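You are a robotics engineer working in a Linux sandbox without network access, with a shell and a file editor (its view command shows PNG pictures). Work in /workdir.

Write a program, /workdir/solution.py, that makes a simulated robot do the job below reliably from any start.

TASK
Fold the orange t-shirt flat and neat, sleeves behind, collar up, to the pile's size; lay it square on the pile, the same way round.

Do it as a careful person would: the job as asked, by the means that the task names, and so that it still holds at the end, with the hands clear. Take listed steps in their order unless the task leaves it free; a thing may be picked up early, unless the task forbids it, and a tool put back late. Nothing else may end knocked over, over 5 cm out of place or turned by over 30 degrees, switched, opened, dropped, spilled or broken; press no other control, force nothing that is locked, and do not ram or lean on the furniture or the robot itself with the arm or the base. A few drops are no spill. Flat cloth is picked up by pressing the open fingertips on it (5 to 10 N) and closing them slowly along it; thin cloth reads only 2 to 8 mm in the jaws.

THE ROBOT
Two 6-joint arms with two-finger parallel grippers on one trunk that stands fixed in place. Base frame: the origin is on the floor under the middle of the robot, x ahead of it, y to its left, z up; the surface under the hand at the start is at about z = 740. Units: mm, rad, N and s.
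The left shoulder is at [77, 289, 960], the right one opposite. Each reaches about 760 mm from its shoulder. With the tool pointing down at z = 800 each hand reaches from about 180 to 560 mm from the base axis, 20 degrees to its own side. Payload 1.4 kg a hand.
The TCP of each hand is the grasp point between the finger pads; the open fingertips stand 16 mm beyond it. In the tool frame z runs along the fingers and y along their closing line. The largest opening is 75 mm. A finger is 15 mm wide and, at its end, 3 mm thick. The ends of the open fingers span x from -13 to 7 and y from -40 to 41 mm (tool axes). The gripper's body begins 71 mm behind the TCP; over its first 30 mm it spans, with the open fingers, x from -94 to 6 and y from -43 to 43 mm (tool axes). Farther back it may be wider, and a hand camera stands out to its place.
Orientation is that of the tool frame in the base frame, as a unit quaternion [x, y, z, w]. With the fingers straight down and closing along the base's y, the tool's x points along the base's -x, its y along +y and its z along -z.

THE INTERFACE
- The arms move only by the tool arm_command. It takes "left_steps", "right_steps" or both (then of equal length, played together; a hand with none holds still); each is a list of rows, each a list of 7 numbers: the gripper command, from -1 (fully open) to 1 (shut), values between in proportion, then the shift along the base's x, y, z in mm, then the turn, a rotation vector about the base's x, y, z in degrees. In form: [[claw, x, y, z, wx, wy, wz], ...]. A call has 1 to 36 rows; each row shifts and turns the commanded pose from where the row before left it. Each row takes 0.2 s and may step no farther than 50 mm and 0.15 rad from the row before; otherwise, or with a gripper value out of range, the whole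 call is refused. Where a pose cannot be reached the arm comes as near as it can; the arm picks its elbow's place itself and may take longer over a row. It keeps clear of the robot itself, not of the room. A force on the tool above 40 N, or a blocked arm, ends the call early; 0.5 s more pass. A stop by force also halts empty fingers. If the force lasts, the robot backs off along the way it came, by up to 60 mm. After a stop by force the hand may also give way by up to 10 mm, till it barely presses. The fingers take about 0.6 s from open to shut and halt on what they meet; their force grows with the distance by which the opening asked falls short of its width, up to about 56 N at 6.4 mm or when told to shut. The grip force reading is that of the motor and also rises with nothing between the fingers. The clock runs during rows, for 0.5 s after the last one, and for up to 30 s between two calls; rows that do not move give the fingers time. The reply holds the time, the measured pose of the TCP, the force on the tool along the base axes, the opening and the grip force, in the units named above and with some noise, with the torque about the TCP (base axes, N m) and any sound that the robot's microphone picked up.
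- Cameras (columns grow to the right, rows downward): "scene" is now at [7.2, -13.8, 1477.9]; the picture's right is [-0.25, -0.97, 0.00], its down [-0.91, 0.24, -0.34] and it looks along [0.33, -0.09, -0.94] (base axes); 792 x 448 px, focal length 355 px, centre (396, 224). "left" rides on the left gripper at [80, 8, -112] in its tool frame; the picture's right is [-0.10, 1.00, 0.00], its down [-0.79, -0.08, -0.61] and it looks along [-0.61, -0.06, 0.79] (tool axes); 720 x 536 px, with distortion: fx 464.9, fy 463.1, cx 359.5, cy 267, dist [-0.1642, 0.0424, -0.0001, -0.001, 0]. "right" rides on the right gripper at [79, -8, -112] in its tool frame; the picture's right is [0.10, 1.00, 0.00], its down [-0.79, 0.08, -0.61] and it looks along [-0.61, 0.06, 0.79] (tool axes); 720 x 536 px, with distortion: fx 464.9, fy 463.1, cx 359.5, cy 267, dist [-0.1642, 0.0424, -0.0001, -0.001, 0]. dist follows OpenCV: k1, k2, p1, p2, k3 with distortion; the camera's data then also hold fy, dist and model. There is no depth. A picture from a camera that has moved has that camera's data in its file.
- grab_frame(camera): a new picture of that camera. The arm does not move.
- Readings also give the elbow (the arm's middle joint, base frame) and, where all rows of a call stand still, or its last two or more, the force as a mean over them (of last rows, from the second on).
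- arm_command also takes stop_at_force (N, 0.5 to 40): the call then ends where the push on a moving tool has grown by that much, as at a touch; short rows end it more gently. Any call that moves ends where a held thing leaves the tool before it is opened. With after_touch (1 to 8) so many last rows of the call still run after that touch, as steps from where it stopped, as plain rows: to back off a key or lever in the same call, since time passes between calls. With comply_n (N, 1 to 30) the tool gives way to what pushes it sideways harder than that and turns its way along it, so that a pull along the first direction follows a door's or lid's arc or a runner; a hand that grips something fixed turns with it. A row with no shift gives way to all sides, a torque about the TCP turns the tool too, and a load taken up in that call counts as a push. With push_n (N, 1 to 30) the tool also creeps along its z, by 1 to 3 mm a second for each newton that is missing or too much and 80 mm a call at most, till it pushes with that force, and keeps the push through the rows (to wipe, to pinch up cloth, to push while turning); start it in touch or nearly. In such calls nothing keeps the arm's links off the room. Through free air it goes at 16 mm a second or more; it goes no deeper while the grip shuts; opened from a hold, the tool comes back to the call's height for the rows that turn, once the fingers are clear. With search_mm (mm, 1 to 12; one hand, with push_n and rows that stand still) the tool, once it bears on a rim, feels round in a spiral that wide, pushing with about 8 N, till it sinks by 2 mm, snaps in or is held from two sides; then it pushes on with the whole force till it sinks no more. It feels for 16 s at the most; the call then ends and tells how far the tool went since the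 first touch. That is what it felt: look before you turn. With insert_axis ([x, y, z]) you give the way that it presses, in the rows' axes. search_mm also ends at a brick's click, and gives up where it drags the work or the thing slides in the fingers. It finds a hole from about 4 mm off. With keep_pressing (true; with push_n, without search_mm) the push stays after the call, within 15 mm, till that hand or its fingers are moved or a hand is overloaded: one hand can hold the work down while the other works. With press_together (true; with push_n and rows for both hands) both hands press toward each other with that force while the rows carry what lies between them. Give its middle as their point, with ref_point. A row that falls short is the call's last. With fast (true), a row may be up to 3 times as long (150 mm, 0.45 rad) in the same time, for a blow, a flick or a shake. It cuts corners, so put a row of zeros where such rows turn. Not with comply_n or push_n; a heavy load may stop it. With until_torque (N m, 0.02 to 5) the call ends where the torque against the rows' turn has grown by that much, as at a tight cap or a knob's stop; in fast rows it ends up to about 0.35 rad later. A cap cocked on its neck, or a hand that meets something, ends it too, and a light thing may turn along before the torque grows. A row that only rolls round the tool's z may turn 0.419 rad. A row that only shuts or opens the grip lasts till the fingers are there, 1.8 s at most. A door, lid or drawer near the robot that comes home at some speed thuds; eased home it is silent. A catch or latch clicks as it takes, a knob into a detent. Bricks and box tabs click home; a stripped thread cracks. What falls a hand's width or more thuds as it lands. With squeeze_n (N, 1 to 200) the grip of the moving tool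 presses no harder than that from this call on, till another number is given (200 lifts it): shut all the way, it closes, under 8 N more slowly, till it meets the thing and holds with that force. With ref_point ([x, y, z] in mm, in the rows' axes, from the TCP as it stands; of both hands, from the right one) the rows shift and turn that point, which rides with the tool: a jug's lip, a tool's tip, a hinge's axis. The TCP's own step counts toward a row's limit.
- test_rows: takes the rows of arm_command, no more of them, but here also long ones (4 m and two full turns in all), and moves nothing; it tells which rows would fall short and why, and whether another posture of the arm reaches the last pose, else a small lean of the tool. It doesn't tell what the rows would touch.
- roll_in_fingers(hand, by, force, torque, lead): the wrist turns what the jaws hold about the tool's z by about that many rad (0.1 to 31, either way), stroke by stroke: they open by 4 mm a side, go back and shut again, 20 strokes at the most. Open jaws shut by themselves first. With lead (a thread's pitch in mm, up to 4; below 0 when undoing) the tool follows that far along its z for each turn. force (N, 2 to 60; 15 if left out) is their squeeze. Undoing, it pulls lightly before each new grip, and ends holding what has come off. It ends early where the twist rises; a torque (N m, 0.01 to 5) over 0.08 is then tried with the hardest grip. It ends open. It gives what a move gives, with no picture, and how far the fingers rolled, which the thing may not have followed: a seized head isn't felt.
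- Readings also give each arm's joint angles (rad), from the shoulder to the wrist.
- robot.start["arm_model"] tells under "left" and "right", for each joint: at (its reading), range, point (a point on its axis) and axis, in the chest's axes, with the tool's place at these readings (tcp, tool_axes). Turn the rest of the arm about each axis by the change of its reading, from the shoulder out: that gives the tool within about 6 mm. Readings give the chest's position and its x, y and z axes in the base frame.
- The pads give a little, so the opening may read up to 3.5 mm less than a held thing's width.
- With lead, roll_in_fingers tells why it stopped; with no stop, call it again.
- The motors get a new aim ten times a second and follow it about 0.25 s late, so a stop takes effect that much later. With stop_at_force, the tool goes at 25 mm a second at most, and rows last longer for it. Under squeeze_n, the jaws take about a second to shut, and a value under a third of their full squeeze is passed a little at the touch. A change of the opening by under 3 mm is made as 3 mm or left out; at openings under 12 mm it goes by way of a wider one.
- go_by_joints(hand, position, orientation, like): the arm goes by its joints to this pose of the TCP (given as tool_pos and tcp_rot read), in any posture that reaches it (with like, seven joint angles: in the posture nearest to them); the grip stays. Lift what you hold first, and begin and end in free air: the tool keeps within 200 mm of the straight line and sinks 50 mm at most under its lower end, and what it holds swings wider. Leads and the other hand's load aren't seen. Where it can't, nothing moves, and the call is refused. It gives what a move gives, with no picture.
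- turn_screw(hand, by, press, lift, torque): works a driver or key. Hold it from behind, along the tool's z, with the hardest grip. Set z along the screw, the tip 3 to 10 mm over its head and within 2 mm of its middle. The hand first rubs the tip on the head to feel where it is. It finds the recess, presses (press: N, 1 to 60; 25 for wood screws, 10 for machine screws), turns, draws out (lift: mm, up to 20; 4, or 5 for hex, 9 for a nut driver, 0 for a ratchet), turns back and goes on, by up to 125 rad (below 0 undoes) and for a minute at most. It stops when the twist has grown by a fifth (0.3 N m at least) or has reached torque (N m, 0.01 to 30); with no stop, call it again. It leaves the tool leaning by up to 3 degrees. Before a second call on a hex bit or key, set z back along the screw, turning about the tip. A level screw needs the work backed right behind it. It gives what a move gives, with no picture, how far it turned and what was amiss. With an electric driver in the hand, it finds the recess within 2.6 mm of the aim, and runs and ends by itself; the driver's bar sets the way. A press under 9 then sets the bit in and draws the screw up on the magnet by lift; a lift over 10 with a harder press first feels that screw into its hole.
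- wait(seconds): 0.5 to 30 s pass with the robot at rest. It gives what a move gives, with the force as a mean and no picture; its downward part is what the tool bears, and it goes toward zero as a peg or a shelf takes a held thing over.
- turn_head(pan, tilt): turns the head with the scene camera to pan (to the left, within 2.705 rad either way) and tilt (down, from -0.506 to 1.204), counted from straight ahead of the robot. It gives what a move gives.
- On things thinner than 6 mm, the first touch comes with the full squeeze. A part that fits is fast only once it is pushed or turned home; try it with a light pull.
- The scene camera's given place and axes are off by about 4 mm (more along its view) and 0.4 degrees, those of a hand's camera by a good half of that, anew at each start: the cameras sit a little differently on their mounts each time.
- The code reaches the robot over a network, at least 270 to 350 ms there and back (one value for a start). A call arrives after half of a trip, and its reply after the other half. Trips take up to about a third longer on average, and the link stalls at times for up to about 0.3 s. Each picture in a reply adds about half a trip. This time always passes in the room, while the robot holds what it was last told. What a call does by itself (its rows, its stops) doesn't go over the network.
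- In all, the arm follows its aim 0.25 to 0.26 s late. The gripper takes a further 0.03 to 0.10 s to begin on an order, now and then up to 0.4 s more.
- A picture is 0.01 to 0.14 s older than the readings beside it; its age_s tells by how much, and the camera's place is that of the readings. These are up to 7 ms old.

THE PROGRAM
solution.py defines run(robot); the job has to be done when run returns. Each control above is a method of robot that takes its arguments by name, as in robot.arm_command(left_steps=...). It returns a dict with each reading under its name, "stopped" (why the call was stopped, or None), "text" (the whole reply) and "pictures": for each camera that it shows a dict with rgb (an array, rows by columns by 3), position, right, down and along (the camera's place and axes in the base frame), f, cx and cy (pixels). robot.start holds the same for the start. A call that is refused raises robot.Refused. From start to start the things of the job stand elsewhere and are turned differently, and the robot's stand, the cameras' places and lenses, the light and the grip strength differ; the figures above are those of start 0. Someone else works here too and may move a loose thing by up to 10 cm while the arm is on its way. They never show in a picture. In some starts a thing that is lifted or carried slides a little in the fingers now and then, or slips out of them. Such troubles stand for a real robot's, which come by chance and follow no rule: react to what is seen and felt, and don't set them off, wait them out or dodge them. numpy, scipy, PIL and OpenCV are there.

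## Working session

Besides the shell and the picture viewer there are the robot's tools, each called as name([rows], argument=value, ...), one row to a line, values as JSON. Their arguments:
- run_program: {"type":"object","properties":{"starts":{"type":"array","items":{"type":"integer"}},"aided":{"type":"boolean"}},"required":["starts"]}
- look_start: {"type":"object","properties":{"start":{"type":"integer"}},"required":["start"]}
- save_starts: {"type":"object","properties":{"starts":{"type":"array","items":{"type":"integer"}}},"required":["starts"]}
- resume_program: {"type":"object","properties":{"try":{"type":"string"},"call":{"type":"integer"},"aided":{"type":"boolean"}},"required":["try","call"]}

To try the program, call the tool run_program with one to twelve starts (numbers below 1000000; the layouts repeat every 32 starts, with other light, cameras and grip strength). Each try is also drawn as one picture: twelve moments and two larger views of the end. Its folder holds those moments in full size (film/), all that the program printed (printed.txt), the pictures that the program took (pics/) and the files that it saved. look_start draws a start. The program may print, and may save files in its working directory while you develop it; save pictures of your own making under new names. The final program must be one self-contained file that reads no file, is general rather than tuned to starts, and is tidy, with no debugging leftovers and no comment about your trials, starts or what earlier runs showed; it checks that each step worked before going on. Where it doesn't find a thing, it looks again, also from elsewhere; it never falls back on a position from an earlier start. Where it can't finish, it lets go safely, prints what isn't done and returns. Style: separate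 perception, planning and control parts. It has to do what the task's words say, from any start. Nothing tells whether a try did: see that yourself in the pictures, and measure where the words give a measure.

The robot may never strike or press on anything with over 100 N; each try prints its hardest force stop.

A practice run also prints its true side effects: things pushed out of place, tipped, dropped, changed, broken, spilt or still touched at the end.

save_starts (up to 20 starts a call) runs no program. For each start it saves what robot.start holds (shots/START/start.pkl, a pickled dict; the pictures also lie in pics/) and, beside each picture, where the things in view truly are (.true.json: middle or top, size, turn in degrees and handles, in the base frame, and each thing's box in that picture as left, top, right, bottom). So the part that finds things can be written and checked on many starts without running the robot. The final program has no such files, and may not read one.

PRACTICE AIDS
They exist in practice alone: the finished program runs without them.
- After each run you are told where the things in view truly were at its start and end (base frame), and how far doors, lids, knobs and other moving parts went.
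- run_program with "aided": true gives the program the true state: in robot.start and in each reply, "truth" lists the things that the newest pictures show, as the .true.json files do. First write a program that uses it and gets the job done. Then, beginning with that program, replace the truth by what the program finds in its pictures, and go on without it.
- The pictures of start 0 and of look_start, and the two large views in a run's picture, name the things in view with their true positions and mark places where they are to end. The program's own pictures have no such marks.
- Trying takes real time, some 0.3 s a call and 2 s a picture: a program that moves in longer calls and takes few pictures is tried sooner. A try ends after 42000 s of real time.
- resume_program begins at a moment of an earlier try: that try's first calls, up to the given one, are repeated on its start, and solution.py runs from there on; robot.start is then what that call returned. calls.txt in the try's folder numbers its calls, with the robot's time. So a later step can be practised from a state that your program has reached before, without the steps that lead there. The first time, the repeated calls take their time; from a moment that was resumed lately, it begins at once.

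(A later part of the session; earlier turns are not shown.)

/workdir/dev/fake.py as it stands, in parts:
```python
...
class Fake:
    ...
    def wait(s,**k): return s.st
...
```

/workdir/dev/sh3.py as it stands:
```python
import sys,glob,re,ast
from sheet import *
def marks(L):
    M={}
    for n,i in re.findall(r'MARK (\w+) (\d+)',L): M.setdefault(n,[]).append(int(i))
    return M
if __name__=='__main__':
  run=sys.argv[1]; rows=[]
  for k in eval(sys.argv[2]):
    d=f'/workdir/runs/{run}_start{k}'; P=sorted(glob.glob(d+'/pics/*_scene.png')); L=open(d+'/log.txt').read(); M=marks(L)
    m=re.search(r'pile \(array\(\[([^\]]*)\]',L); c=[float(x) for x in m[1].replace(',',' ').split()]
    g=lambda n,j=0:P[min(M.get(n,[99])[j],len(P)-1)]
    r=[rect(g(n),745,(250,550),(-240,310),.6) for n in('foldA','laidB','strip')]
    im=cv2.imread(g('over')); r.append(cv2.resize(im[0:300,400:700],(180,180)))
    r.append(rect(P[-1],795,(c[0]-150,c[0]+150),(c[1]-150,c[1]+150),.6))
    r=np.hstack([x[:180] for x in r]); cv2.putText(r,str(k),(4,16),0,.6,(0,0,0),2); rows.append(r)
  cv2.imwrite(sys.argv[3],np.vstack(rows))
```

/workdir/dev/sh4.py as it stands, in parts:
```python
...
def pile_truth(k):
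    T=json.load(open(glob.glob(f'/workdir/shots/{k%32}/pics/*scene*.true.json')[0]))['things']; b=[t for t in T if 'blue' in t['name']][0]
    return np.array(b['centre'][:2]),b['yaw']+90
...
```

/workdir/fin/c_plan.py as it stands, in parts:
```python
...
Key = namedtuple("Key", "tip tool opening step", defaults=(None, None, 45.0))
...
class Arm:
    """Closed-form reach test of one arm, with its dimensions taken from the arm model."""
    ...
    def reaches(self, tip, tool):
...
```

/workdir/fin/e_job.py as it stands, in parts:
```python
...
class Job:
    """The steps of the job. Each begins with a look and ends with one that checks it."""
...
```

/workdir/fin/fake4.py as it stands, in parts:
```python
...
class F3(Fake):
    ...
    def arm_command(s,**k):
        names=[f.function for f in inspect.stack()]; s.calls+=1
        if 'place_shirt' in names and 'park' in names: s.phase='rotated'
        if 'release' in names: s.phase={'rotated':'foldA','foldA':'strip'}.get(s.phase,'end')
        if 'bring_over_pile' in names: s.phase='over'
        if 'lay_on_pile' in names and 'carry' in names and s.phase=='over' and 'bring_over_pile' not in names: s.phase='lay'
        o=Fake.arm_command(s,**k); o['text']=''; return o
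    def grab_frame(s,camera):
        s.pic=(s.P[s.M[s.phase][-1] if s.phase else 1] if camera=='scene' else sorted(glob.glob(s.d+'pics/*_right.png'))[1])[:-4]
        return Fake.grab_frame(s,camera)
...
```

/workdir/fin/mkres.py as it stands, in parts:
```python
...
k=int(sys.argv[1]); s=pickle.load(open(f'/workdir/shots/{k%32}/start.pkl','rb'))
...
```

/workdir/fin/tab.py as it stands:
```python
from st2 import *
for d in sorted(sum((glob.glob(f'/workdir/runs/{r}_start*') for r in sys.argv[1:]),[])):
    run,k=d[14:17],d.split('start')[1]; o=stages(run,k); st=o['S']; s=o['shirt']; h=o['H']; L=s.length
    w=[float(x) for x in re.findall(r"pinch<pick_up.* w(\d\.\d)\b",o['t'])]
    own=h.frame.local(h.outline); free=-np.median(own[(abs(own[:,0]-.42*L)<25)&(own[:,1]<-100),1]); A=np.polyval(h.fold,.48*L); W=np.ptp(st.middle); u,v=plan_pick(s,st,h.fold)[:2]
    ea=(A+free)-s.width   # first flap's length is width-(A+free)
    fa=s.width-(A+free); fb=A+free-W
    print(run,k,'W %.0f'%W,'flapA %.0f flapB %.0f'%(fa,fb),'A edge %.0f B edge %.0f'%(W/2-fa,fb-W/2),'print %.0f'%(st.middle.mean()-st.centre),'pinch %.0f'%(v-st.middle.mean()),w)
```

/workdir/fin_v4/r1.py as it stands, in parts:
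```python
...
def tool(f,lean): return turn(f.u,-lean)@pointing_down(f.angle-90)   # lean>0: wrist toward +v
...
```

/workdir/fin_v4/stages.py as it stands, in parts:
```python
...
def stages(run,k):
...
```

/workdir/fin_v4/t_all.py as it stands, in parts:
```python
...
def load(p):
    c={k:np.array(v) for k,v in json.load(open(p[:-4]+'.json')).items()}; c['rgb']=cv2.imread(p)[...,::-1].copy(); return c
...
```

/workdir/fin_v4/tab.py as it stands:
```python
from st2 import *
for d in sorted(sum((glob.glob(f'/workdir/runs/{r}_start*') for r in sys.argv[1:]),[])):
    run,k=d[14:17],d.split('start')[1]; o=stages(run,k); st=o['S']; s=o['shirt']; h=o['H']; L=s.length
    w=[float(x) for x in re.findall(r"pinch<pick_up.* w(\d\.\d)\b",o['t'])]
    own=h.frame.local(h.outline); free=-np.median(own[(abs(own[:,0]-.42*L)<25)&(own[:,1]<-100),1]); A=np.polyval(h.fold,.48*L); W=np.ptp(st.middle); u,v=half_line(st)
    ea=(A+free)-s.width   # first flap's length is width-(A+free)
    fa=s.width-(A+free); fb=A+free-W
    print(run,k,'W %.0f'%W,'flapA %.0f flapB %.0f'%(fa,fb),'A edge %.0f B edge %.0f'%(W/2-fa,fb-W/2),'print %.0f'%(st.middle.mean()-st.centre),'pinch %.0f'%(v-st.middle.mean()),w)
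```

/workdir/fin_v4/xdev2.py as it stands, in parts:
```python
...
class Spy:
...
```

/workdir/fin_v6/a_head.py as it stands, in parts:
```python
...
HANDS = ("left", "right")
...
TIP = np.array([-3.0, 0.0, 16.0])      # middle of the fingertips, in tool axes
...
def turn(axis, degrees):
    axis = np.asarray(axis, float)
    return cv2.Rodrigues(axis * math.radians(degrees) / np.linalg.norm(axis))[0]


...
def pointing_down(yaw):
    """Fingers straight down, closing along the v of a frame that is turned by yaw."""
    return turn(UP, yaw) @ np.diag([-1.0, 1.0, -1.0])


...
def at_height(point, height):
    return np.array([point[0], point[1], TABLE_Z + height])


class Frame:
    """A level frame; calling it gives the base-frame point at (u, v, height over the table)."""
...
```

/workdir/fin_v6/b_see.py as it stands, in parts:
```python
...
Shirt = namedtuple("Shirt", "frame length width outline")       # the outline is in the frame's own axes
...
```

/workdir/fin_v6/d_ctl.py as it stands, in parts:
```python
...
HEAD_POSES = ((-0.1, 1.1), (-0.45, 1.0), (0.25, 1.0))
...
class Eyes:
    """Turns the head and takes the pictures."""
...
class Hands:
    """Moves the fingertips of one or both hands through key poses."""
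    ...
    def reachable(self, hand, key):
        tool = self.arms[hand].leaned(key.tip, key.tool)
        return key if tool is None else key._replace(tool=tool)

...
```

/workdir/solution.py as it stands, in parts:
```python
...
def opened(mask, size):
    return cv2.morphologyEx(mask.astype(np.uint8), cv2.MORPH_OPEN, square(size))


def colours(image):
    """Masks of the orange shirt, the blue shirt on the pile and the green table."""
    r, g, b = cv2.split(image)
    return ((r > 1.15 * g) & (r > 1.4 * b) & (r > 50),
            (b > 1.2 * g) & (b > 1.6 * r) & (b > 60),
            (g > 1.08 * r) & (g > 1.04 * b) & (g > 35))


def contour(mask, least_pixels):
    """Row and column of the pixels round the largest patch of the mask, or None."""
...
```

View /tmp/a.png

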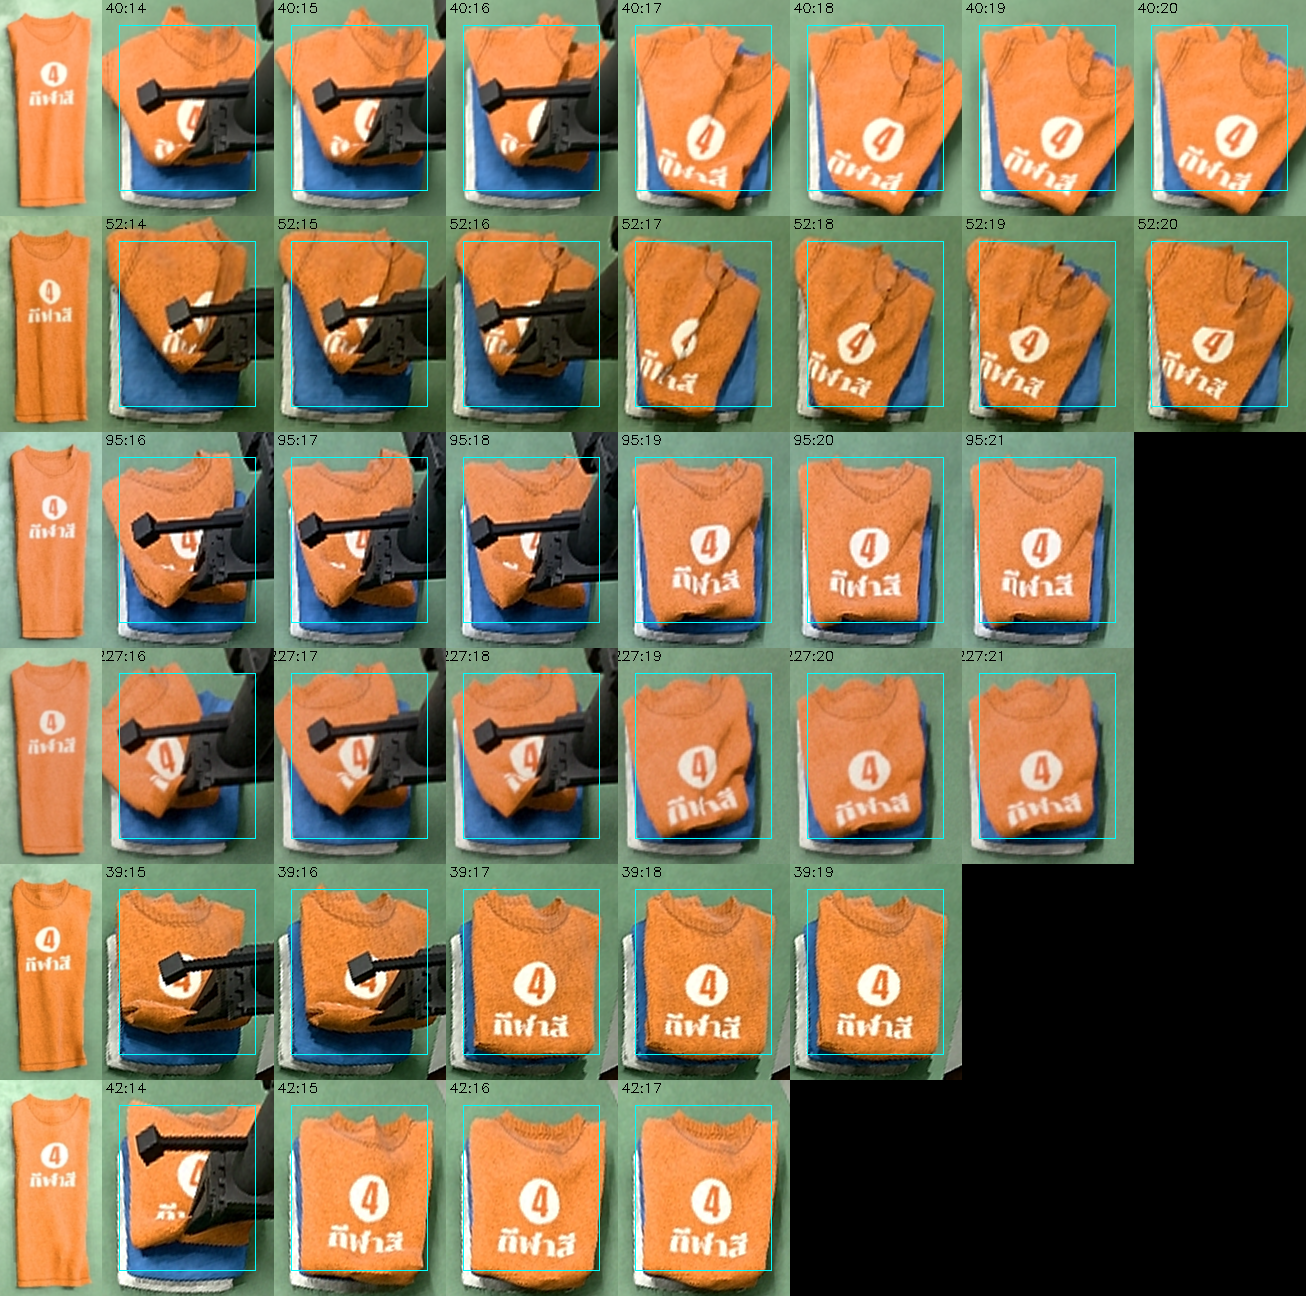

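```bash
cd /workdir/fin; ls -d ../runs/*/log.txt | cut -c9-11 | uniq -c | tail -20; python tab.py 028 029 030 031 032 2>&1 | tail -60; for k in 140 152; do echo $k; sed -n 33,52p ../runs/035_start$k/calls.txt | tr '\n' ';'; echo; done; ls; head -50 r7.py
```

```text
     12 008
     12 009
     12 010
     12 013
     12 014
     12 015
     12 016
     12 017
     12 018
     12 019
     12 020
     12 021
     12 023
     12 026
     12 027
     12 028
      1 029
      1 030
      1 031
     12 032
028 1 W 180 flapA 83 flapB 71 A edge 7 B edge -20 print -7 pinch -6 [7.8]
028 10 W 167 flapA 83 flapB 83 A edge 0 B edge -0 print -2 pinch 0 [3.6, 7.6]
028 12 W 178 flapA 84 flapB 67 A edge 5 B edge -22 print -2 pinch -6 [6.7]
028 15 W 171 flapA 85 flapB 78 A edge 1 B edge -8 print -3 pinch -3 [7.7]
028 21 W 181 flapA 76 flapB 68 A edge 15 B edge -23 print -0 pinch -2 [4.5]
028 24 W 175 flapA 79 flapB 76 A edge 9 B edge -12 print -9 pinch -3 [4.2, 4.2, 4.2, 4.2, 4.2, 4.2]
028 27 W 168 flapA 87 flapB 82 A edge -3 B edge -2 print -3 pinch -2 [6.9]
028 28 W 184 flapA 76 flapB 70 A edge 16 B edge -22 print -1 pinch -2 [7.5]
028 29 W 176 flapA 85 flapB 75 A edge 3 B edge -13 print -7 pinch -5 [6.8]
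028 4 W 189 flapA 80 flapB 62 A edge 15 B edge -33 print -1 pinch -6 [6.5]
028 5 W 177 flapA 81 flapB 75 A edge 8 B edge -14 print -9 pinch -3 [6.4]
028 7 W 183 flapA 73 flapB 81 A edge 19 B edge -11 print 4 pinch 5 [6.1]
Traceback (most recent call last):
  File "/workdir/fin/tab.py", line 3, in <module>
    run,k=d[14:17],d.split('start')[1]; o=stages(run,k); st=o['S']; s=o['shirt']; h=o['H']; L=s.length
                                          ~~~~~~^^^^^^^
  File "/workdir/fin/st2.py", line 8, in stages
    o={'P':P,'t':t,'turned':N('see_shirt')[-1],'half':N('see_half_folded')[-1],'strip':N('see_strip')[-1],'draws':N('lay_on_pile'),'over':N('has_moved<bring'),'pk':N('see_package')}
                            ~~~~~~~~~~~~~~^^^^
IndexError: list index out of range
140
33 64.5 s grab_frame;34 65.0 s grab_frame;35 65.5 s grab_frame;36 69.3 s arm_command;37 69.6 s grab_frame;38 70.1 s grab_frame;39 71.5 s arm_command;40 73.3 s arm_command;41 76.6 s arm_command;42 79.6 s arm_command;43 83.3 s arm_command;44 83.5 s grab_frame;45 87.7 s arm_command;46 88.0 s grab_frame;47 91.4 s arm_command;48 95.5 s arm_command;49 95.8 s grab_frame;50 99.3 s arm_command;51 103.3 s arm_command;52 103.7 s grab_frame;
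152
33 65.0 s arm_command;34 65.3 s grab_frame;35 65.7 s grab_frame;36 66.1 s grab_frame;37 69.9 s arm_command;38 70.2 s grab_frame;39 70.6 s grab_frame;40 74.2 s arm_command;41 76.2 s arm_command;42 78.3 s arm_command;43 80.1 s arm_command;44 83.5 s arm_command;45 85.2 s arm_command;46 88.4 s arm_command;47 92.4 s arm_command;48 93.6 s arm_command;49 95.4 s arm_command;50 98.6 s arm_command;51 101.6 s arm_command;52 105.1 s arm_command;
a_head.py
b2.py
b3.py
b4.py
b5.py
b_see.py
build.sh
c_plan.py
cal.py
cal2.py
cal3.py
cal4.py
cal5.py
cal6.py
d_ctl.py
e_job.py
ed.py
ends.py
fake3.py
fake4.py
fill.py
fill2.py
g1.py
g2.py
hang.py
last.py
ln.py
ln2.py
ln3.py
log.txt
mkres.py
piles.py
press.py
r1.py
r2.py
r3.py
r4.py
r5.py
r6.py
r7.py
rv.py
seq.py
st2.py
stages.py
strips.py
sumr.sh
t_all.py
t_ch.py
t_fold.py
t_neg.py
t_wr2.py
t_wr3.py
tab.py
tries.py
truec.py
turned.py
wr.py
x1.py
xdev.py
xdev2.py
xg.py
xl.py
xr.py
xw.py
from r1 import *
from stages import stages
import pickle
AX={'right':(np.array([[0.10,1,0],[-.79,.08,-.61],[-.61,.06,.79]]).T,[79,-8,-112]),'left':(np.array([[-0.10,1,0],[-.79,-.08,-.61],[-.61,-.06,.79]]).T,[80,8,-112])}
def tipof(c,h):
    axes=np.array([c['right'],c['down'],c['along']]).T@np.linalg.inv(AX[h][0]); return c['position']+axes@(TIP-AX[h][1]),axes
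def crosswise(view,s):
    u,v=np.arange(0.15*s.length,0.8*s.length,2.0),np.arange(-0.36*s.width,-0.2*s.width,2.0)
    out=[]
    for side in (1,-1):
        im=view.patch(s.frame,u,side*v); sh=np.log(im.sum(axis=2)+1)
        g=np.gradient(cv2.GaussianBlur(sh,(0,0),1.0),axis=0)
        sc=cv2.GaussianBlur(np.abs(cv2.blur(g,(7,1))),(0,0),1.5).mean(axis=1); out+=[sc.max()*1000,u[sc.argmax()]/s.length*100]
    return out
if __name__=='__main__':
  R={}
  for d in sorted(sum((glob.glob(f'/workdir/runs/{r}_start*') for r in sys.argv[1:]),[])):
    P=sorted(glob.glob(d+'/pics/*_scene.png')); run,k=d[14:17],d.split('start')[1]
    if len(P)<14: continue
    o=stages(run,k); C=o['C']; st=o['S']; pile=o['pile']; s=o['shirt']; h=o['H']; L=s.length
    num=lambda p:int(p.split('/')[-1][:3]); B={}
    for hand in HANDS:
        Q=sorted(glob.glob(d+f'/pics/*_{hand}.png'))[1:]
        for name,lo,hi,ol,fr,z in (('A',o['turned'],o['half'],s.frame.placed(s.outline),s.frame,3),('B',o['half'],o['strip'],h.outline,h.frame,4),('P',o['strip'],len(P)-1,st.outline,st.frame,8)):
            q=[p for p in Q if num(P[lo])<num(p)<num(P[hi])]
            if q:
                c=load(q[-1]); b=hand_bias(c,z,tipof(c,hand)[0],ol,np.zeros(2)); B[name+hand[0]]=np.nan if b is None else b@fr.v[:2]
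    l1,_=plan_first_side(s,pile); l2,_=plan_second_side(s,pile,h.fold)
    at=lambda l,p:np.interp(p,[.06,.905],[l['right'],l['left']])
    A1=np.polyval(h.fold,np.array([.905,.06])*L); hem=sides_at(st,.15)
    r=[B.get(n,np.nan) for n in('Al','Ar','Bl','Br','Pr')]+[A1[0]-l1['left'],A1[1]-l1['right'],np.ptp(st.chest)-np.polyval(h.fold,.84*L)-at(l2,.84),np.ptp(hem)-np.polyval(h.fold,.15*L)-at(l2,.15),st.middle.mean()-st.centre,np.polyval(h.fold,.62*L)-np.ptp(sides_at(st,.62))/2]+crosswise(View(C[o['turned']],2),s)[:3]
    R[run,k]=r; print(run,k,' '.join('%4.0f'%x for x in r))
  X=np.array(list(R.values())); pickle.dump(R,open('/tmp/r7.pkl','wb'))
  print('Al Ar Bl Br Pr eAsh eAhem eBch eBhem print A-W/2 wrR at wrL'); np.set_printoptions(precision=1); print(np.nanmean(X,0),np.nanstd(X,0))
  np.set_printoptions(precision=2); ok=~np.isnan(X).any(1); print(np.corrcoef(X[ok,:11].T))
```

```bash
cd /workdir/fin; mkdir -p ../fin_v7; cp a_head.py b_see.py c_plan.py d_ctl.py e_job.py ../fin_v7/; cp ../solution.py ../fin_v7/solution_v7.py; cat build.sh
cat > xr.py <<'EOF'
def resumed(robot):
    r=Spy(robot); s=dict(robot.wait(seconds=0.5)); s['arm_model']=MODEL; s.setdefault('chest position',[0,0,960]); r.start=s
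    job=Job.__new__(Job); job.eyes=Eyes.__new__(Eyes); job.eyes.robot=r; job.eyes.head=HEAD_POSES[0]
    job.hands=Hands(r); job.arms=job.hands.arms; job.bias={h:np.zeros(2) for h in HANDS}; job.first_fold=job.pile=job.pile_view=None
    job.shirt=Shirt(Frame((400,-185),94),450,331,None); return job
def parked(job):
    h=job.hands
    h.aim={'left':h.reachable('left',Key(at_height((280,490),160),pointing_down(-45),h.aim['left'].opening)),'right':h.reachable('right',Key(at_height((215,-490),210),pointing_down(20),h.aim['right'].opening))}
EOF
cat > p1.py <<'EOF'
def run(robot):
    print({k:v for k,v in robot.start.items() if k.startswith('right')})
    job=resumed(robot); h=job.hands; r=h.robot
    r.grab_frame(camera='right'); r.grab_frame(camera='scene')
    for dz in (20,25,25,30,40,50,50,50):
        L=r.arm_command(right_steps=[[1,0,0,dz/2,0,0,0]]*2)
        print(L['right_tool_pos'],L['right_width'],L['right_finger_force'])
        r.grab_frame(camera='right'); r.grab_frame(camera='scene')
EOF
python mkres.py 140 p1.py ""; tail -5 ../solution.py | cut -c1-200
```

```text
cd /workdir/fin; cat a_head.py b_see.py c_plan.py d_ctl.py e_job.py > /workdir/solution.py; awk 'length>120{print FILENAME": "FNR" too long"}' /workdir/solution.py; python -m pyflakes /workdir/solution.py 2>/dev/null; wc -l /workdir/solution.py
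1172 /workdir/solution.py
    r.grab_frame(camera='right'); r.grab_frame(camera='scene')
    for dz in (20,25,25,30,40,50,50,50):
        L=r.arm_command(right_steps=[[1,0,0,dz/2,0,0,0]]*2)
        print(L['right_tool_pos'],L['right_width'],L['right_finger_force'])
        r.grab_frame(camera='right'); r.grab_frame(camera='scene')
```

resume_program(try="035_start140", call=41, aided=true)

```text
start 140: the program ran to its end; ended at 95 s after 27 calls; force stops 0; side effects: sport tee is still touched; picture: runs/036_start140/film.png
truly, at the start (base frame, mm): orange t-shirt middle [482.0, 161.0, 742.0], its own corners (two of the hem, then the upper outer ends) [[276.0, 358.0, 742.0], [230.0, 28.0, 742.0], [561.0, -105.0, 743.0], [631.0, 395.0, 743.0]], the middle of its top edge [683.0, 133.0, 742.0], 100% lying open; folded blue t-shirt middle [363.0, -308.0, 771.0], turned -102.0 degrees; folded white t-shirt middle [361.0, -308.0, 750.0], turned -105.0 degrees
truly, at the end (base frame, mm): orange t-shirt middle [388.0, 67.0, 782.0], its own corners (two of the hem, then the upper outer ends) [[401.0, -60.0, 741.0], [386.0, -55.0, 746.0], [328.0, 134.0, 747.0], [440.0, 116.0, 742.0]], the middle of its top edge [404.0, 190.0, 742.0], 28% lying open; folded blue t-shirt middle [363.0, -308.0, 771.0], turned -102.0 degrees
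{'right_tool_pos': [384.4, 76.0, 761.8], 'right_tcp_rot': [0.02, 1.0, 0.015, 0.007], 'right_ft_force': [3.5, 2.2, 10.3], 'right_moment': [-0.16, 0.02, 0.0], 'right_width': 7.1, 'right_finger_force': 18.5, 'right_joint angles': [0.791, 1.232, 0.0, 0.757, 1.121, 1.562, 0.831], 'right_elbow': [249.0, -109.1, 1047.9], "right joints allow a turn about the tool's z of": [1.222, -2.967]}
[383.8, 75.5, 763.1] 6.9 17.8
[377.6, 68.5, 767.0] 6.9 17.2
[376.3, 64.8, 785.8] 6.9 17.5
[377.7, 66.0, 819.9] 6.9 17.4
[384.4, 70.9, 861.2] 6.9 17.2
[381.7, 69.0, 858.3] 6.9 17.0
[383.7, 71.7, 863.0] 6.9 16.8
[381.8, 69.2, 870.3] 6.9 17.1
```

```bash
cd /workdir/fin; cat > mont.py <<'EOF'
# mont.py DIR : right-hand pictures over scene crops
import sys,glob,cv2,numpy as np
d='/workdir/runs/'+sys.argv[1]; cam=sys.argv[2] if len(sys.argv)>2 else 'right'
R=sorted(glob.glob(d+f'/pics/*_{cam}.png')); S=sorted(glob.glob(d+'/pics/*_scene.png')); print(len(R),len(S))
x0,y0=map(int,(sys.argv[3] if len(sys.argv)>3 else '230,130').split(','))
n=int(sys.argv[4]) if len(sys.argv)>4 else 6; R=R[-9:][:n]; S=S[-9:][:n]
a=[np.vstack([cv2.resize(cv2.imread(r),(432,322),interpolation=cv2.INTER_AREA),cv2.resize(cv2.imread(s)[y0:y0+150,x0:x0+216],None,fx=2,fy=2,interpolation=cv2.INTER_CUBIC)]) for r,s in zip(R,S)]
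while len(a)%3: a.append(a[0]*0)
cv2.imwrite('/tmp/a.png',np.vstack([np.hstack(a[i:i+3]) for i in range(0,len(a),3)]))
EOF
python mont.py 036_start140 right 230,150
```

```text
9 9
```

View /tmp/a.png

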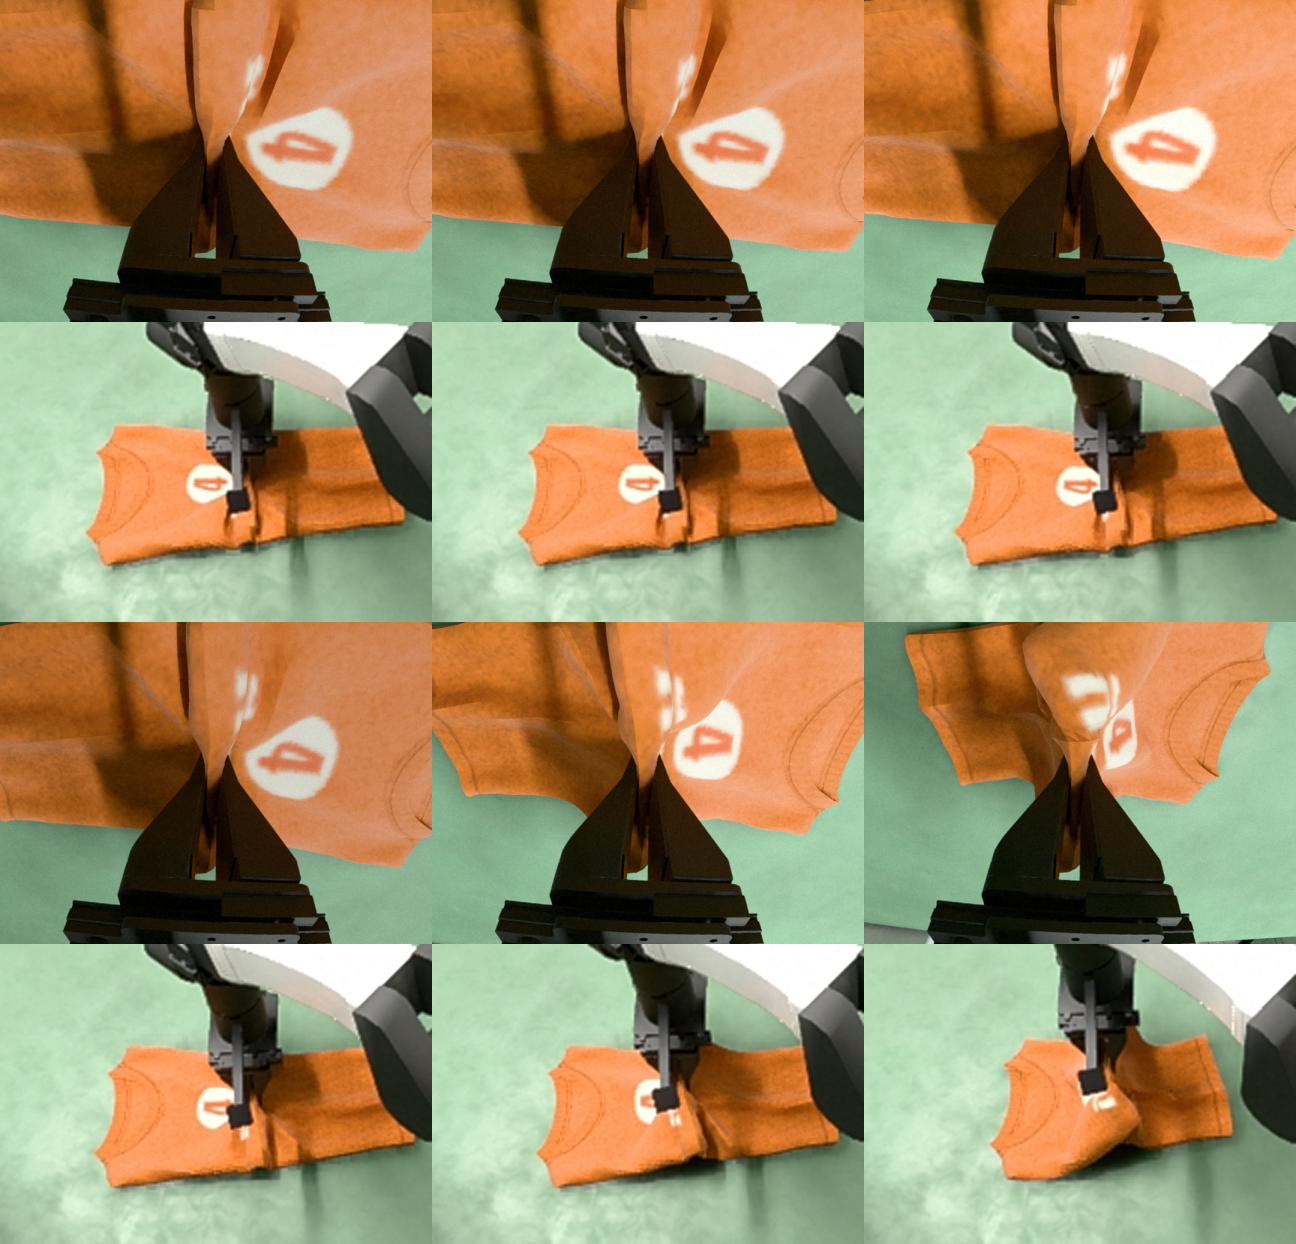

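```bash
cd /workdir/fin; cp ../fin_v7/solution_v7.py ../solution.py; cat > hang.py <<'EOF'
from stages import *
ims=[]
for a in sys.argv[1:]:
    run,k=a.split(':')
    o=stages(run,k); C=o['C']; i=o['strip']+4; c=C[i]; im=c['rgb'][...,::-1]
    m=opened(colours(c['rgb'].astype('f4'))[0],3); px=contour(m,50); cy,cx=px.mean(axis=0).astype(int)
    t=cv2.getRectSubPix(np.ascontiguousarray(im),(130,130),(float(cx),float(cy))); t=cv2.resize(t,None,fx=2.4,fy=2.4,interpolation=cv2.INTER_CUBIC); cv2.putText(t,k,(4,20),0,.7,(255,255,255),2); ims.append(t)
while len(ims)%4: ims.append(ims[0]*0)
cv2.imwrite('/tmp/a.png',np.vstack([np.hstack(ims[i:i+4]) for i in range(0,len(ims),4)]))
EOF
python hang.py $(for k in 140 152 195 227 135 136 137 138 139 141 142 145; do echo 035:$k; done)
```

```text
(no output)
```

View /tmp/a.png

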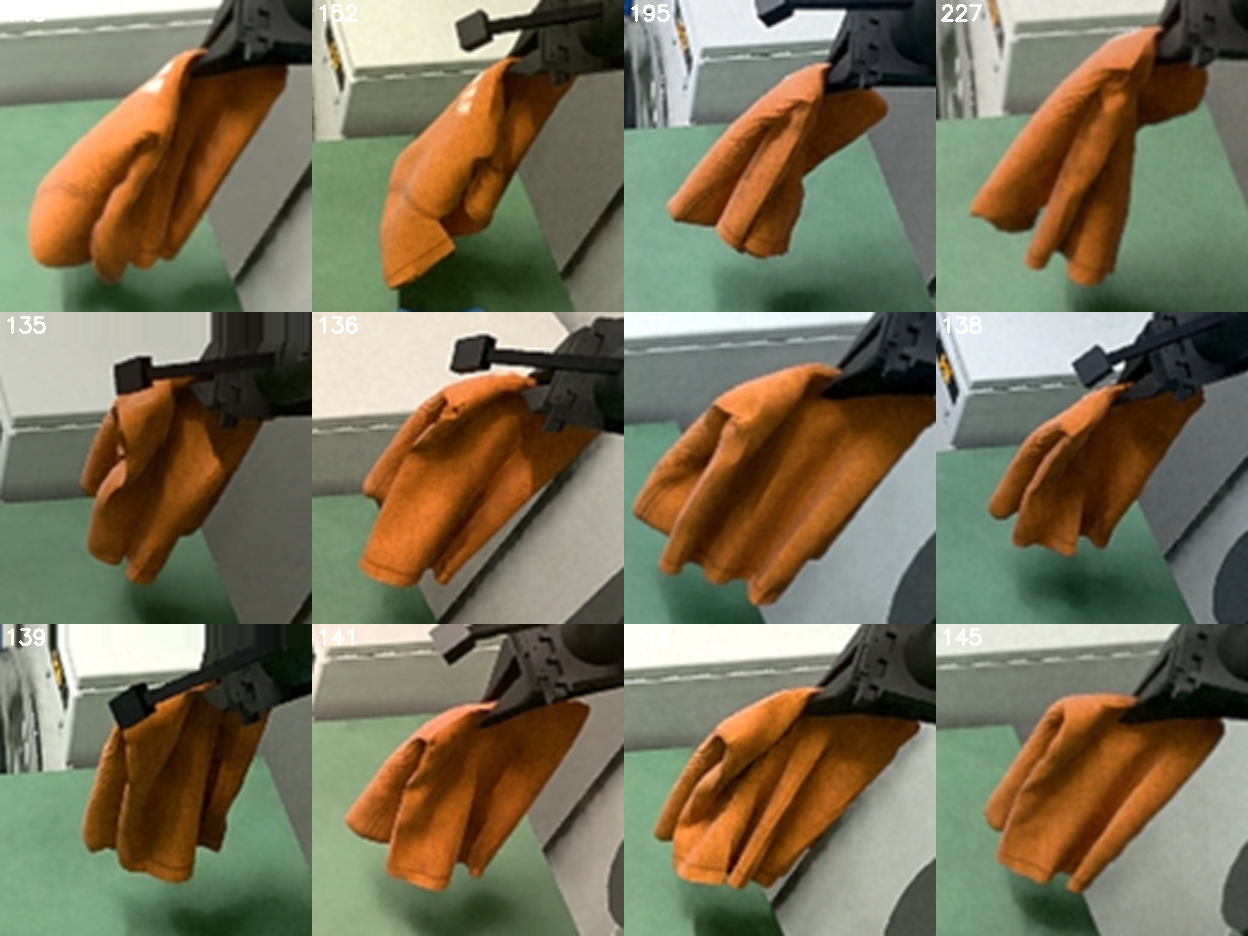

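```bash
cd /workdir/dev; python sh4.py "[('028',k,-1,795) for k in [1,10,12,15,21,24,27,28,29,4,5,7]]" /tmp/s2.png; cd ../fin; grep -h -A12 "sight<pick" ../runs/028_start29/log.txt | cut -c1-170 | head -30; grep -n "" ../runs/028_start29/calls.txt | sed -n 30,48p | tr '\n' ';'; cat fake4.py | head -70
```

```text
hand 3 sight<pick_up<lay_on_pile
t=107.5 hover<pick_up(3)  | r [421.  24. 770.] F[-1.  0.  3.] w72.2
hand 4 pick_up<lay_on_pile<do
t=109.4 hover<pinch(2)  | r [422.  24. 770.] F[3. 3. 2.] w72.2
t=111.4 pinch<pick_up(5)  | r [422.  24. 744.] F[-8. -7.  9.] w72.2
t=114.7 pinch<pick_up(12)  | r [426.  32. 744.] F[-3. -3.  7.] w6.8
hand 5 pick_up<lay_on_pile<do
t=118.4 pick_up<lay_on_pile(11)  | r [ 432.   43. 1024.] F[-6. -6. -6.] w6.8
t=122.1 bring_over_pile<lay_on_pile(14)  | r [ 583. -382. 1040.] F[-12.   3.  -8.] w6.8
snap 13 has_moved<bring_over_pile<lay_on_pile [{'centre': [572.0, -376.0, 930.0], 'corners': [[611.0, -447.0, 896.0], [659.0, -362.0, 847.0], [520.0, -295.0, 792.0], [502
t=126.8 lay_on_pile<do(16)  | r [ 306. -337.  820.] F[ 6. -1. -0.] w6.5
snap 14 lay_on_pile<do<run [{'centre': [398.0, -341.0, 799.0], 'corners': [[400.0, -440.0, 804.0], [524.0, -343.0, 759.0], [497.0, -217.0, 755.0], [297.0, -316.0, 821.0]]
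t=130.9 lay_on_pile<do(13)  | r [ 575. -416. 1039.] F[-4.  2. -1.] w6.5
30:30 56.2 s arm_command;31:31 59.7 s arm_command;32:32 61.0 s arm_command;33:33 62.9 s arm_command;34:34 65.6 s arm_command;35:35 69.1 s arm_command;36:36 70.3 s arm_command;37:37 72.3 s arm_command;38:38 74.9 s arm_command;39:39 79.4 s arm_command;40:40 81.9 s arm_command;41:41 85.2 s arm_command;42:42 85.6 s grab_frame;43:43 86.2 s grab_frame;44:44 86.8 s grab_frame;45:45 90.5 s arm_command;46:46 92.4 s arm_command;47:47 94.7 s arm_command;48:48 97.2 s arm_command;# replays an earlier run's pictures by step against the kinematic stand-in
import sys,glob,inspect,os
sys.path[:0]=['/workdir','/workdir/dev']
from fake import *
import solution as S
from sh3 import marks
class F3(Fake):
    def __init__(s,run,k):
        Fake.__init__(s,k%32); s.d=f'/workdir/runs/{run}_start{k}/'; s.M=marks(open(s.d+'log.txt').read()); s.P=sorted(glob.glob(s.d+'pics/*_scene.png')); s.phase=None; s.calls=0
    def arm_command(s,**k):
        names=[f.function for f in inspect.stack()]; s.calls+=1
        if 'place_shirt' in names and 'park' in names: s.phase='rotated'
        if 'release' in names: s.phase={'rotated':'foldA','foldA':'strip'}.get(s.phase,'end')
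        if 'bring_over_pile' in names: s.phase='over'
        if 'lay_on_pile' in names and 'carry' in names and s.phase=='over' and 'bring_over_pile' not in names: s.phase='lay'
        o=Fake.arm_command(s,**k); o['text']=''; return o
    def grab_frame(s,camera):
        s.pic=(s.P[s.M[s.phase][-1] if s.phase else 1] if camera=='scene' else sorted(glob.glob(s.d+'pics/*_right.png'))[1])[:-4]
        return Fake.grab_frame(s,camera)
for a in sys.argv[2:]:
    f=F3(sys.argv[1],int(a)); f.start["truth"]=[{"name":"blue","centre":list(S.PILES[int(os.environ["V"])])}]; S.P.update(S.D0); S.run(f); print(a,'time',round(f.st['time']),'calls',f.calls)
```

View /tmp/s2.png

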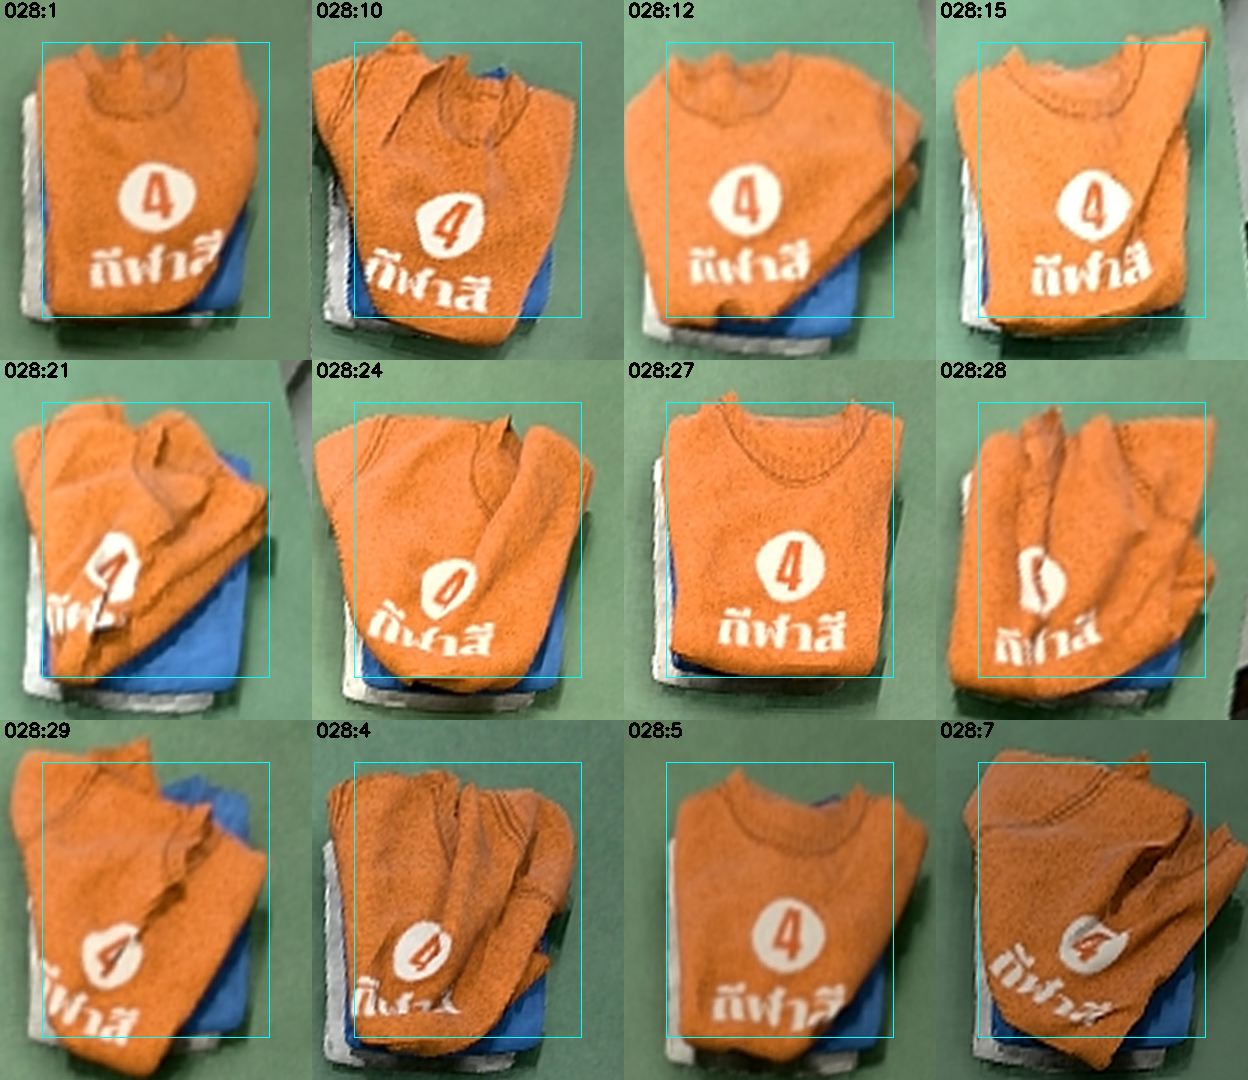

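```bash
cd /workdir/fin; cat > k1.py <<'EOF'
from t_all import *
import pickle
from sh4 import pile_truth
s=pickle.load(open('/workdir/shots/0/start.pkl','rb')); m=s['arm_model']['right']; print(np.round(np.degrees(m['range'])))
arm=Arm(m,np.array(s['chest position'])); print(arm.base,arm.shoulder,arm.upper,arm.fore,arm.link,arm.wrist)
def roll(tip,tool):
    out=(tip+tool@(arm.wrist-TIP))[:2]-arm.base; un=np.cross([-out[1],out[0],0.],tool[:,2]); un/=np.linalg.norm(un)
    return math.degrees(math.atan2(np.cross(un,tool[:,0])@tool[:,2],un@tool[:,0]))
def side(tip,tool):
    out=(tip+tool@(arm.wrist-TIP))[:2]-arm.base; return math.degrees(math.asin(np.array([-out[1],out[0]])@tool[:2,2]/np.linalg.norm(out)))
def held(yaw,phi): return pointing_down(yaw)@turn([0,1,0],-phi)
def solve(tip,yaw,phi):
    ax=pointing_down(yaw)[:,0]
    for th in sorted(range(-80,81,2),key=abs):
        t=turn(ax,th)@held(yaw,phi)
        if arm.reaches(tip,t): return th,round(roll(tip,t)),round(side(tip,t))
if __name__=='__main__':
  print('z of tool',held(4,30)[:,2]*100)
  for phi in (0,20,30):
    print('phi',phi)
    for y in (30,80,135):
        print(' pick',y,[solve(np.array([400,y,740+h]),4,phi) for h in (2,60,120,200,300)])
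    for k in (0,3,6,7,8,9,11,12,16,17,19,23):
        c,a=pile_truth(k); F=Frame(c,a)
        print(' ',k,c,round(a),[solve(F(u,0,42+h),a-90,phi) for u,h in ((225,265),(214,205),(55,107),(-78,35),(-120,20),(-150,45))])
EOF
python k1.py
```

```text
[[-148.  173.]
 [ -88.  118.]
 [   0.    0.]
 [   2.  175.]
 [ -88.   88.]
 [   2.  178.]
 [-118.  118.]]
[  60. -300.] [ 20. 960.] 264.0235027417067 252.15939403480493 74.01186010438613 [ -44.   -0. -166.]
z of tool [ 50.   3. -87.]
phi 0
 pick 30 [(0, 37, 0), (0, 37, 0), (-4, 36, 3), (-18, 33, 15), (-38, 31, 34)]
 pick 80 [(-8, 39, 6), (-10, 39, 8), (-16, 38, 13), (-26, 37, 21), (-44, 38, 37)]
 pick 135 [(-22, 42, 17), (-24, 42, 18), (-28, 42, 22), (-38, 43, 30), (-52, 47, 41)]
  0 [ 303. -463.] 0 [(-28, 65, 13), (-16, 64, 7), (0, 56, 0), (0, 39, 0), (0, 31, 0), (0, 25, 0)]
  3 [ 407. -243.] -9 [(-36, 97, -5), (-26, 98, -4), (0, 100, 0), (0, 105, 0), (0, 108, 0), (0, 111, 0)]
  6 [ 299. -353.] -4 [(-20, 80, 4), (-10, 80, 2), (0, 75, 0), (0, 65, 0), (0, 58, 0), (0, 50, 0)]
  7 [ 515. -362.] -8 [(-60, 88, 4), (-50, 87, 3), (-8, 85, 1), (0, 84, 0), (0, 83, 0), (0, 83, 0)]
  8 [ 443. -500.] -23 [(-54, 85, 7), (-44, 84, 6), (-2, 81, 0), (0, 78, 0), (0, 76, 0), (0, 75, 0)]
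  9 [ 343. -400.] -30 [(-28, 92, -1), (-16, 92, 0), (0, 92, 0), (0, 94, 0), (0, 95, 0), (0, 96, 0)]
  11 [ 503. -341.] 13 [(-58, 79, 17), (-50, 77, 15), (-6, 69, 2), (0, 62, 0), (0, 59, 0), (0, 56, 0)]
  12 [ 363. -308.] -12 [(-28, 92, -1), (-18, 92, -1), (0, 92, 0), (0, 94, 0), (0, 95, 0), (0, 96, 0)]
  16 [ 321. -301.] 12 [(-22, 78, 5), (-12, 78, 3), (0, 73, 0), (0, 62, 0), (0, 55, 0), (0, 48, 0)]
  17 [ 331. -351.] -26 [(-22, 94, -2), (-12, 94, -1), (0, 96, 0), (0, 100, 0), (0, 102, 0), (0, 105, 0)]
  19 [ 302. -484.] 9 [(-28, 57, 16), (-18, 56, 10), (0, 46, 0), (0, 27, 0), (0, 19, 0), (0, 13, 0)]
  23 [ 519. -370.] -13 [(-60, 90, 1), (-50, 90, 0), (-8, 89, 0), (0, 89, 0), (0, 89, 0), (0, 89, 0)]
phi 20
 pick 30 [(0, 40, -13), (0, 40, -13), (0, 40, -13), (0, 40, -13), (-14, 40, -2)]
 pick 80 [(0, 44, -14), (0, 44, -14), (0, 44, -14), (-6, 44, -10), (-24, 45, 5)]
 pick 135 [(-2, 48, -14), (-4, 48, -12), (-8, 48, -10), (-18, 48, -2), (-32, 51, 8)]
  0 [ 303. -463.] 0 [(-20, 72, -13), (-10, 71, -16), (0, 64, -18), (0, 48, -15), (0, 40, -13), (0, 32, -11)]
  3 [ 407. -243.] -9 [(-40, 105, -30), (-30, 106, -27), (0, 110, -19), (0, 119, -18), (0, 124, -17), (0, 128, -16)]
  6 [ 299. -353.] -4 [(-18, 88, -19), (-10, 88, -20), (0, 87, -20), (0, 85, -20), (0, 84, -20), (0, 82, -20)]
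  7 [ 515. -362.] -8 [(-58, 92, -22), (-50, 92, -22), (-8, 93, -20), (0, 94, -20), (0, 95, -20), (0, 95, -20)]
  8 [ 443. -500.] -23 [(-52, 89, -19), (-44, 89, -19), (-2, 89, -20), (0, 88, -20), (0, 88, -20), (0, 88, -20)]
  9 [ 343. -400.] -30 [(-30, 100, -25), (-20, 100, -23), (0, 103, -19), (0, 111, -19), (0, 116, -18), (0, 120, -17)]
  11 [ 503. -341.] 13 [(-52, 82, -10), (-44, 81, -11), (-2, 75, -19), (0, 70, -19), (0, 68, -19), (0, 66, -18)]
  12 [ 363. -308.] -12 [(-30, 100, -25), (-20, 100, -23), (0, 103, -19), (0, 111, -19), (0, 115, -18), (0, 120, -18)]
  16 [ 321. -301.] 12 [(-20, 86, -18), (-10, 86, -19), (0, 84, -20), (0, 79, -20), (0, 76, -19), (0, 72, -19)]
  17 [ 331. -351.] -26 [(-26, 103, -25), (-16, 103, -23), (0, 108, -19), (0, 119, -18), (0, 125, -17), (0, 132, -15)]
  19 [ 302. -484.] 9 [(-18, 64, -10), (-6, 63, -15), (0, 52, -16), (0, 32, -11), (0, 23, -8), (0, 16, -6)]
  23 [ 519. -370.] -13 [(-60, 94, -25), (-52, 94, -25), (-10, 97, -21), (0, 99, -20), (0, 100, -20), (0, 101, -20)]
phi 30
 pick 30 [(0, 41, -21), (0, 41, -21), (0, 41, -21), (0, 41, -21), (-2, 41, -19)]
 pick 80 [(0, 45, -22), (0, 45, -22), (0, 45, -22), (0, 45, -22), (-14, 46, -12)]
 pick 135 [(0, 49, -23), (0, 49, -23), (0, 49, -23), (-8, 49, -18), (-24, 51, -7)]
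  0 [ 303. -463.] 0 [(-18, 75, -25), (-6, 75, -28), (0, 67, -28), (0, 53, -25), (0, 45, -22), (0, 37, -19)]
  3 [ 407. -243.] -9 [(-44, 111, -43), (-34, 112, -40), (-2, 117, -28), (0, 127, -25), (0, 132, -23), (0, 136, -22)]
  6 [ 299. -353.] -4 [(-20, 93, -31), (-10, 93, -30), (0, 94, -30), (0, 98, -30), (0, 100, -30), (0, 104, -29)]
  7 [ 515. -362.] -8 [(-60, 94, -35), (-52, 95, -35), (-10, 98, -31), (0, 100, -30), (0, 101, -30), (0, 102, -29)]
  8 [ 443. -500.] -23 [(-54, 92, -32), (-44, 92, -32), (-2, 93, -30), (0, 94, -30), (0, 95, -30), (0, 95, -30)]
  9 [ 343. -400.] -30 [(-32, 105, -37), (-22, 106, -34), (0, 110, -28), (0, 120, -26), (0, 126, -25), (0, 131, -23)]
  11 [ 503. -341.] 13 [(-52, 84, -22), (-42, 83, -24), (0, 79, -30), (0, 74, -29), (0, 72, -29), (0, 70, -29)]
  12 [ 363. -308.] -12 [(-32, 105, -37), (-22, 106, -34), (0, 110, -28), (0, 120, -27), (0, 126, -25), (0, 131, -24)]
  16 [ 321. -301.] 12 [(-20, 90, -30), (-10, 90, -30), (0, 90, -30), (0, 90, -30), (0, 90, -30), (0, 90, -30)]
  17 [ 331. -351.] -26 [(-28, 109, -37), (-20, 110, -34), (0, 115, -28), (0, 128, -24), (0, 136, -22), (0, 142, -20)]
  19 [ 302. -484.] 9 [(-14, 66, -22), (-2, 66, -27), (0, 54, -25), (0, 35, -18), (0, 25, -14), (0, 18, -10)]
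  23 [ 519. -370.] -13 [(-64, 95, -39), (-54, 97, -38), (-12, 102, -32), (0, 105, -29), (0, 107, -29), (0, 109, -29)]
```

```bash
cd /workdir/fin; cat > k2.py <<'EOF'
from stages import *
ims=[]
for k,(dx,dy) in (('141',(40,-40)),('145',(40,-40)),('137',(45,-45))):
    o=stages('035',k); C=o['C']; i=o['strip']+4; c=C[i]; im=c['rgb'][...,::-1]
    m=opened(colours(c['rgb'].astype('f4'))[0],3); px=contour(m,50); cy,cx=px.mean(axis=0).astype(int)
    t=cv2.getRectSubPix(np.ascontiguousarray(im),(105,105),(float(cx+dx),float(cy+dy))); t=cv2.resize(t,None,fx=4,fy=4,interpolation=cv2.INTER_CUBIC)
    ims.append((255*(t/255.)**.5).astype('u1'))
a=np.hstack(ims)
b=cv2.imread('/workdir/start0/pics/000_scene.png'); b=(255*(b/255.)**.55).astype('u1')
b=cv2.resize(b[40:260,230:650],None,fx=3,fy=3,interpolation=cv2.INTER_CUBIC)
cv2.imwrite('/tmp/a.png',np.vstack([a,b]))
EOF
python k2.py
```

```text
(no output)
```

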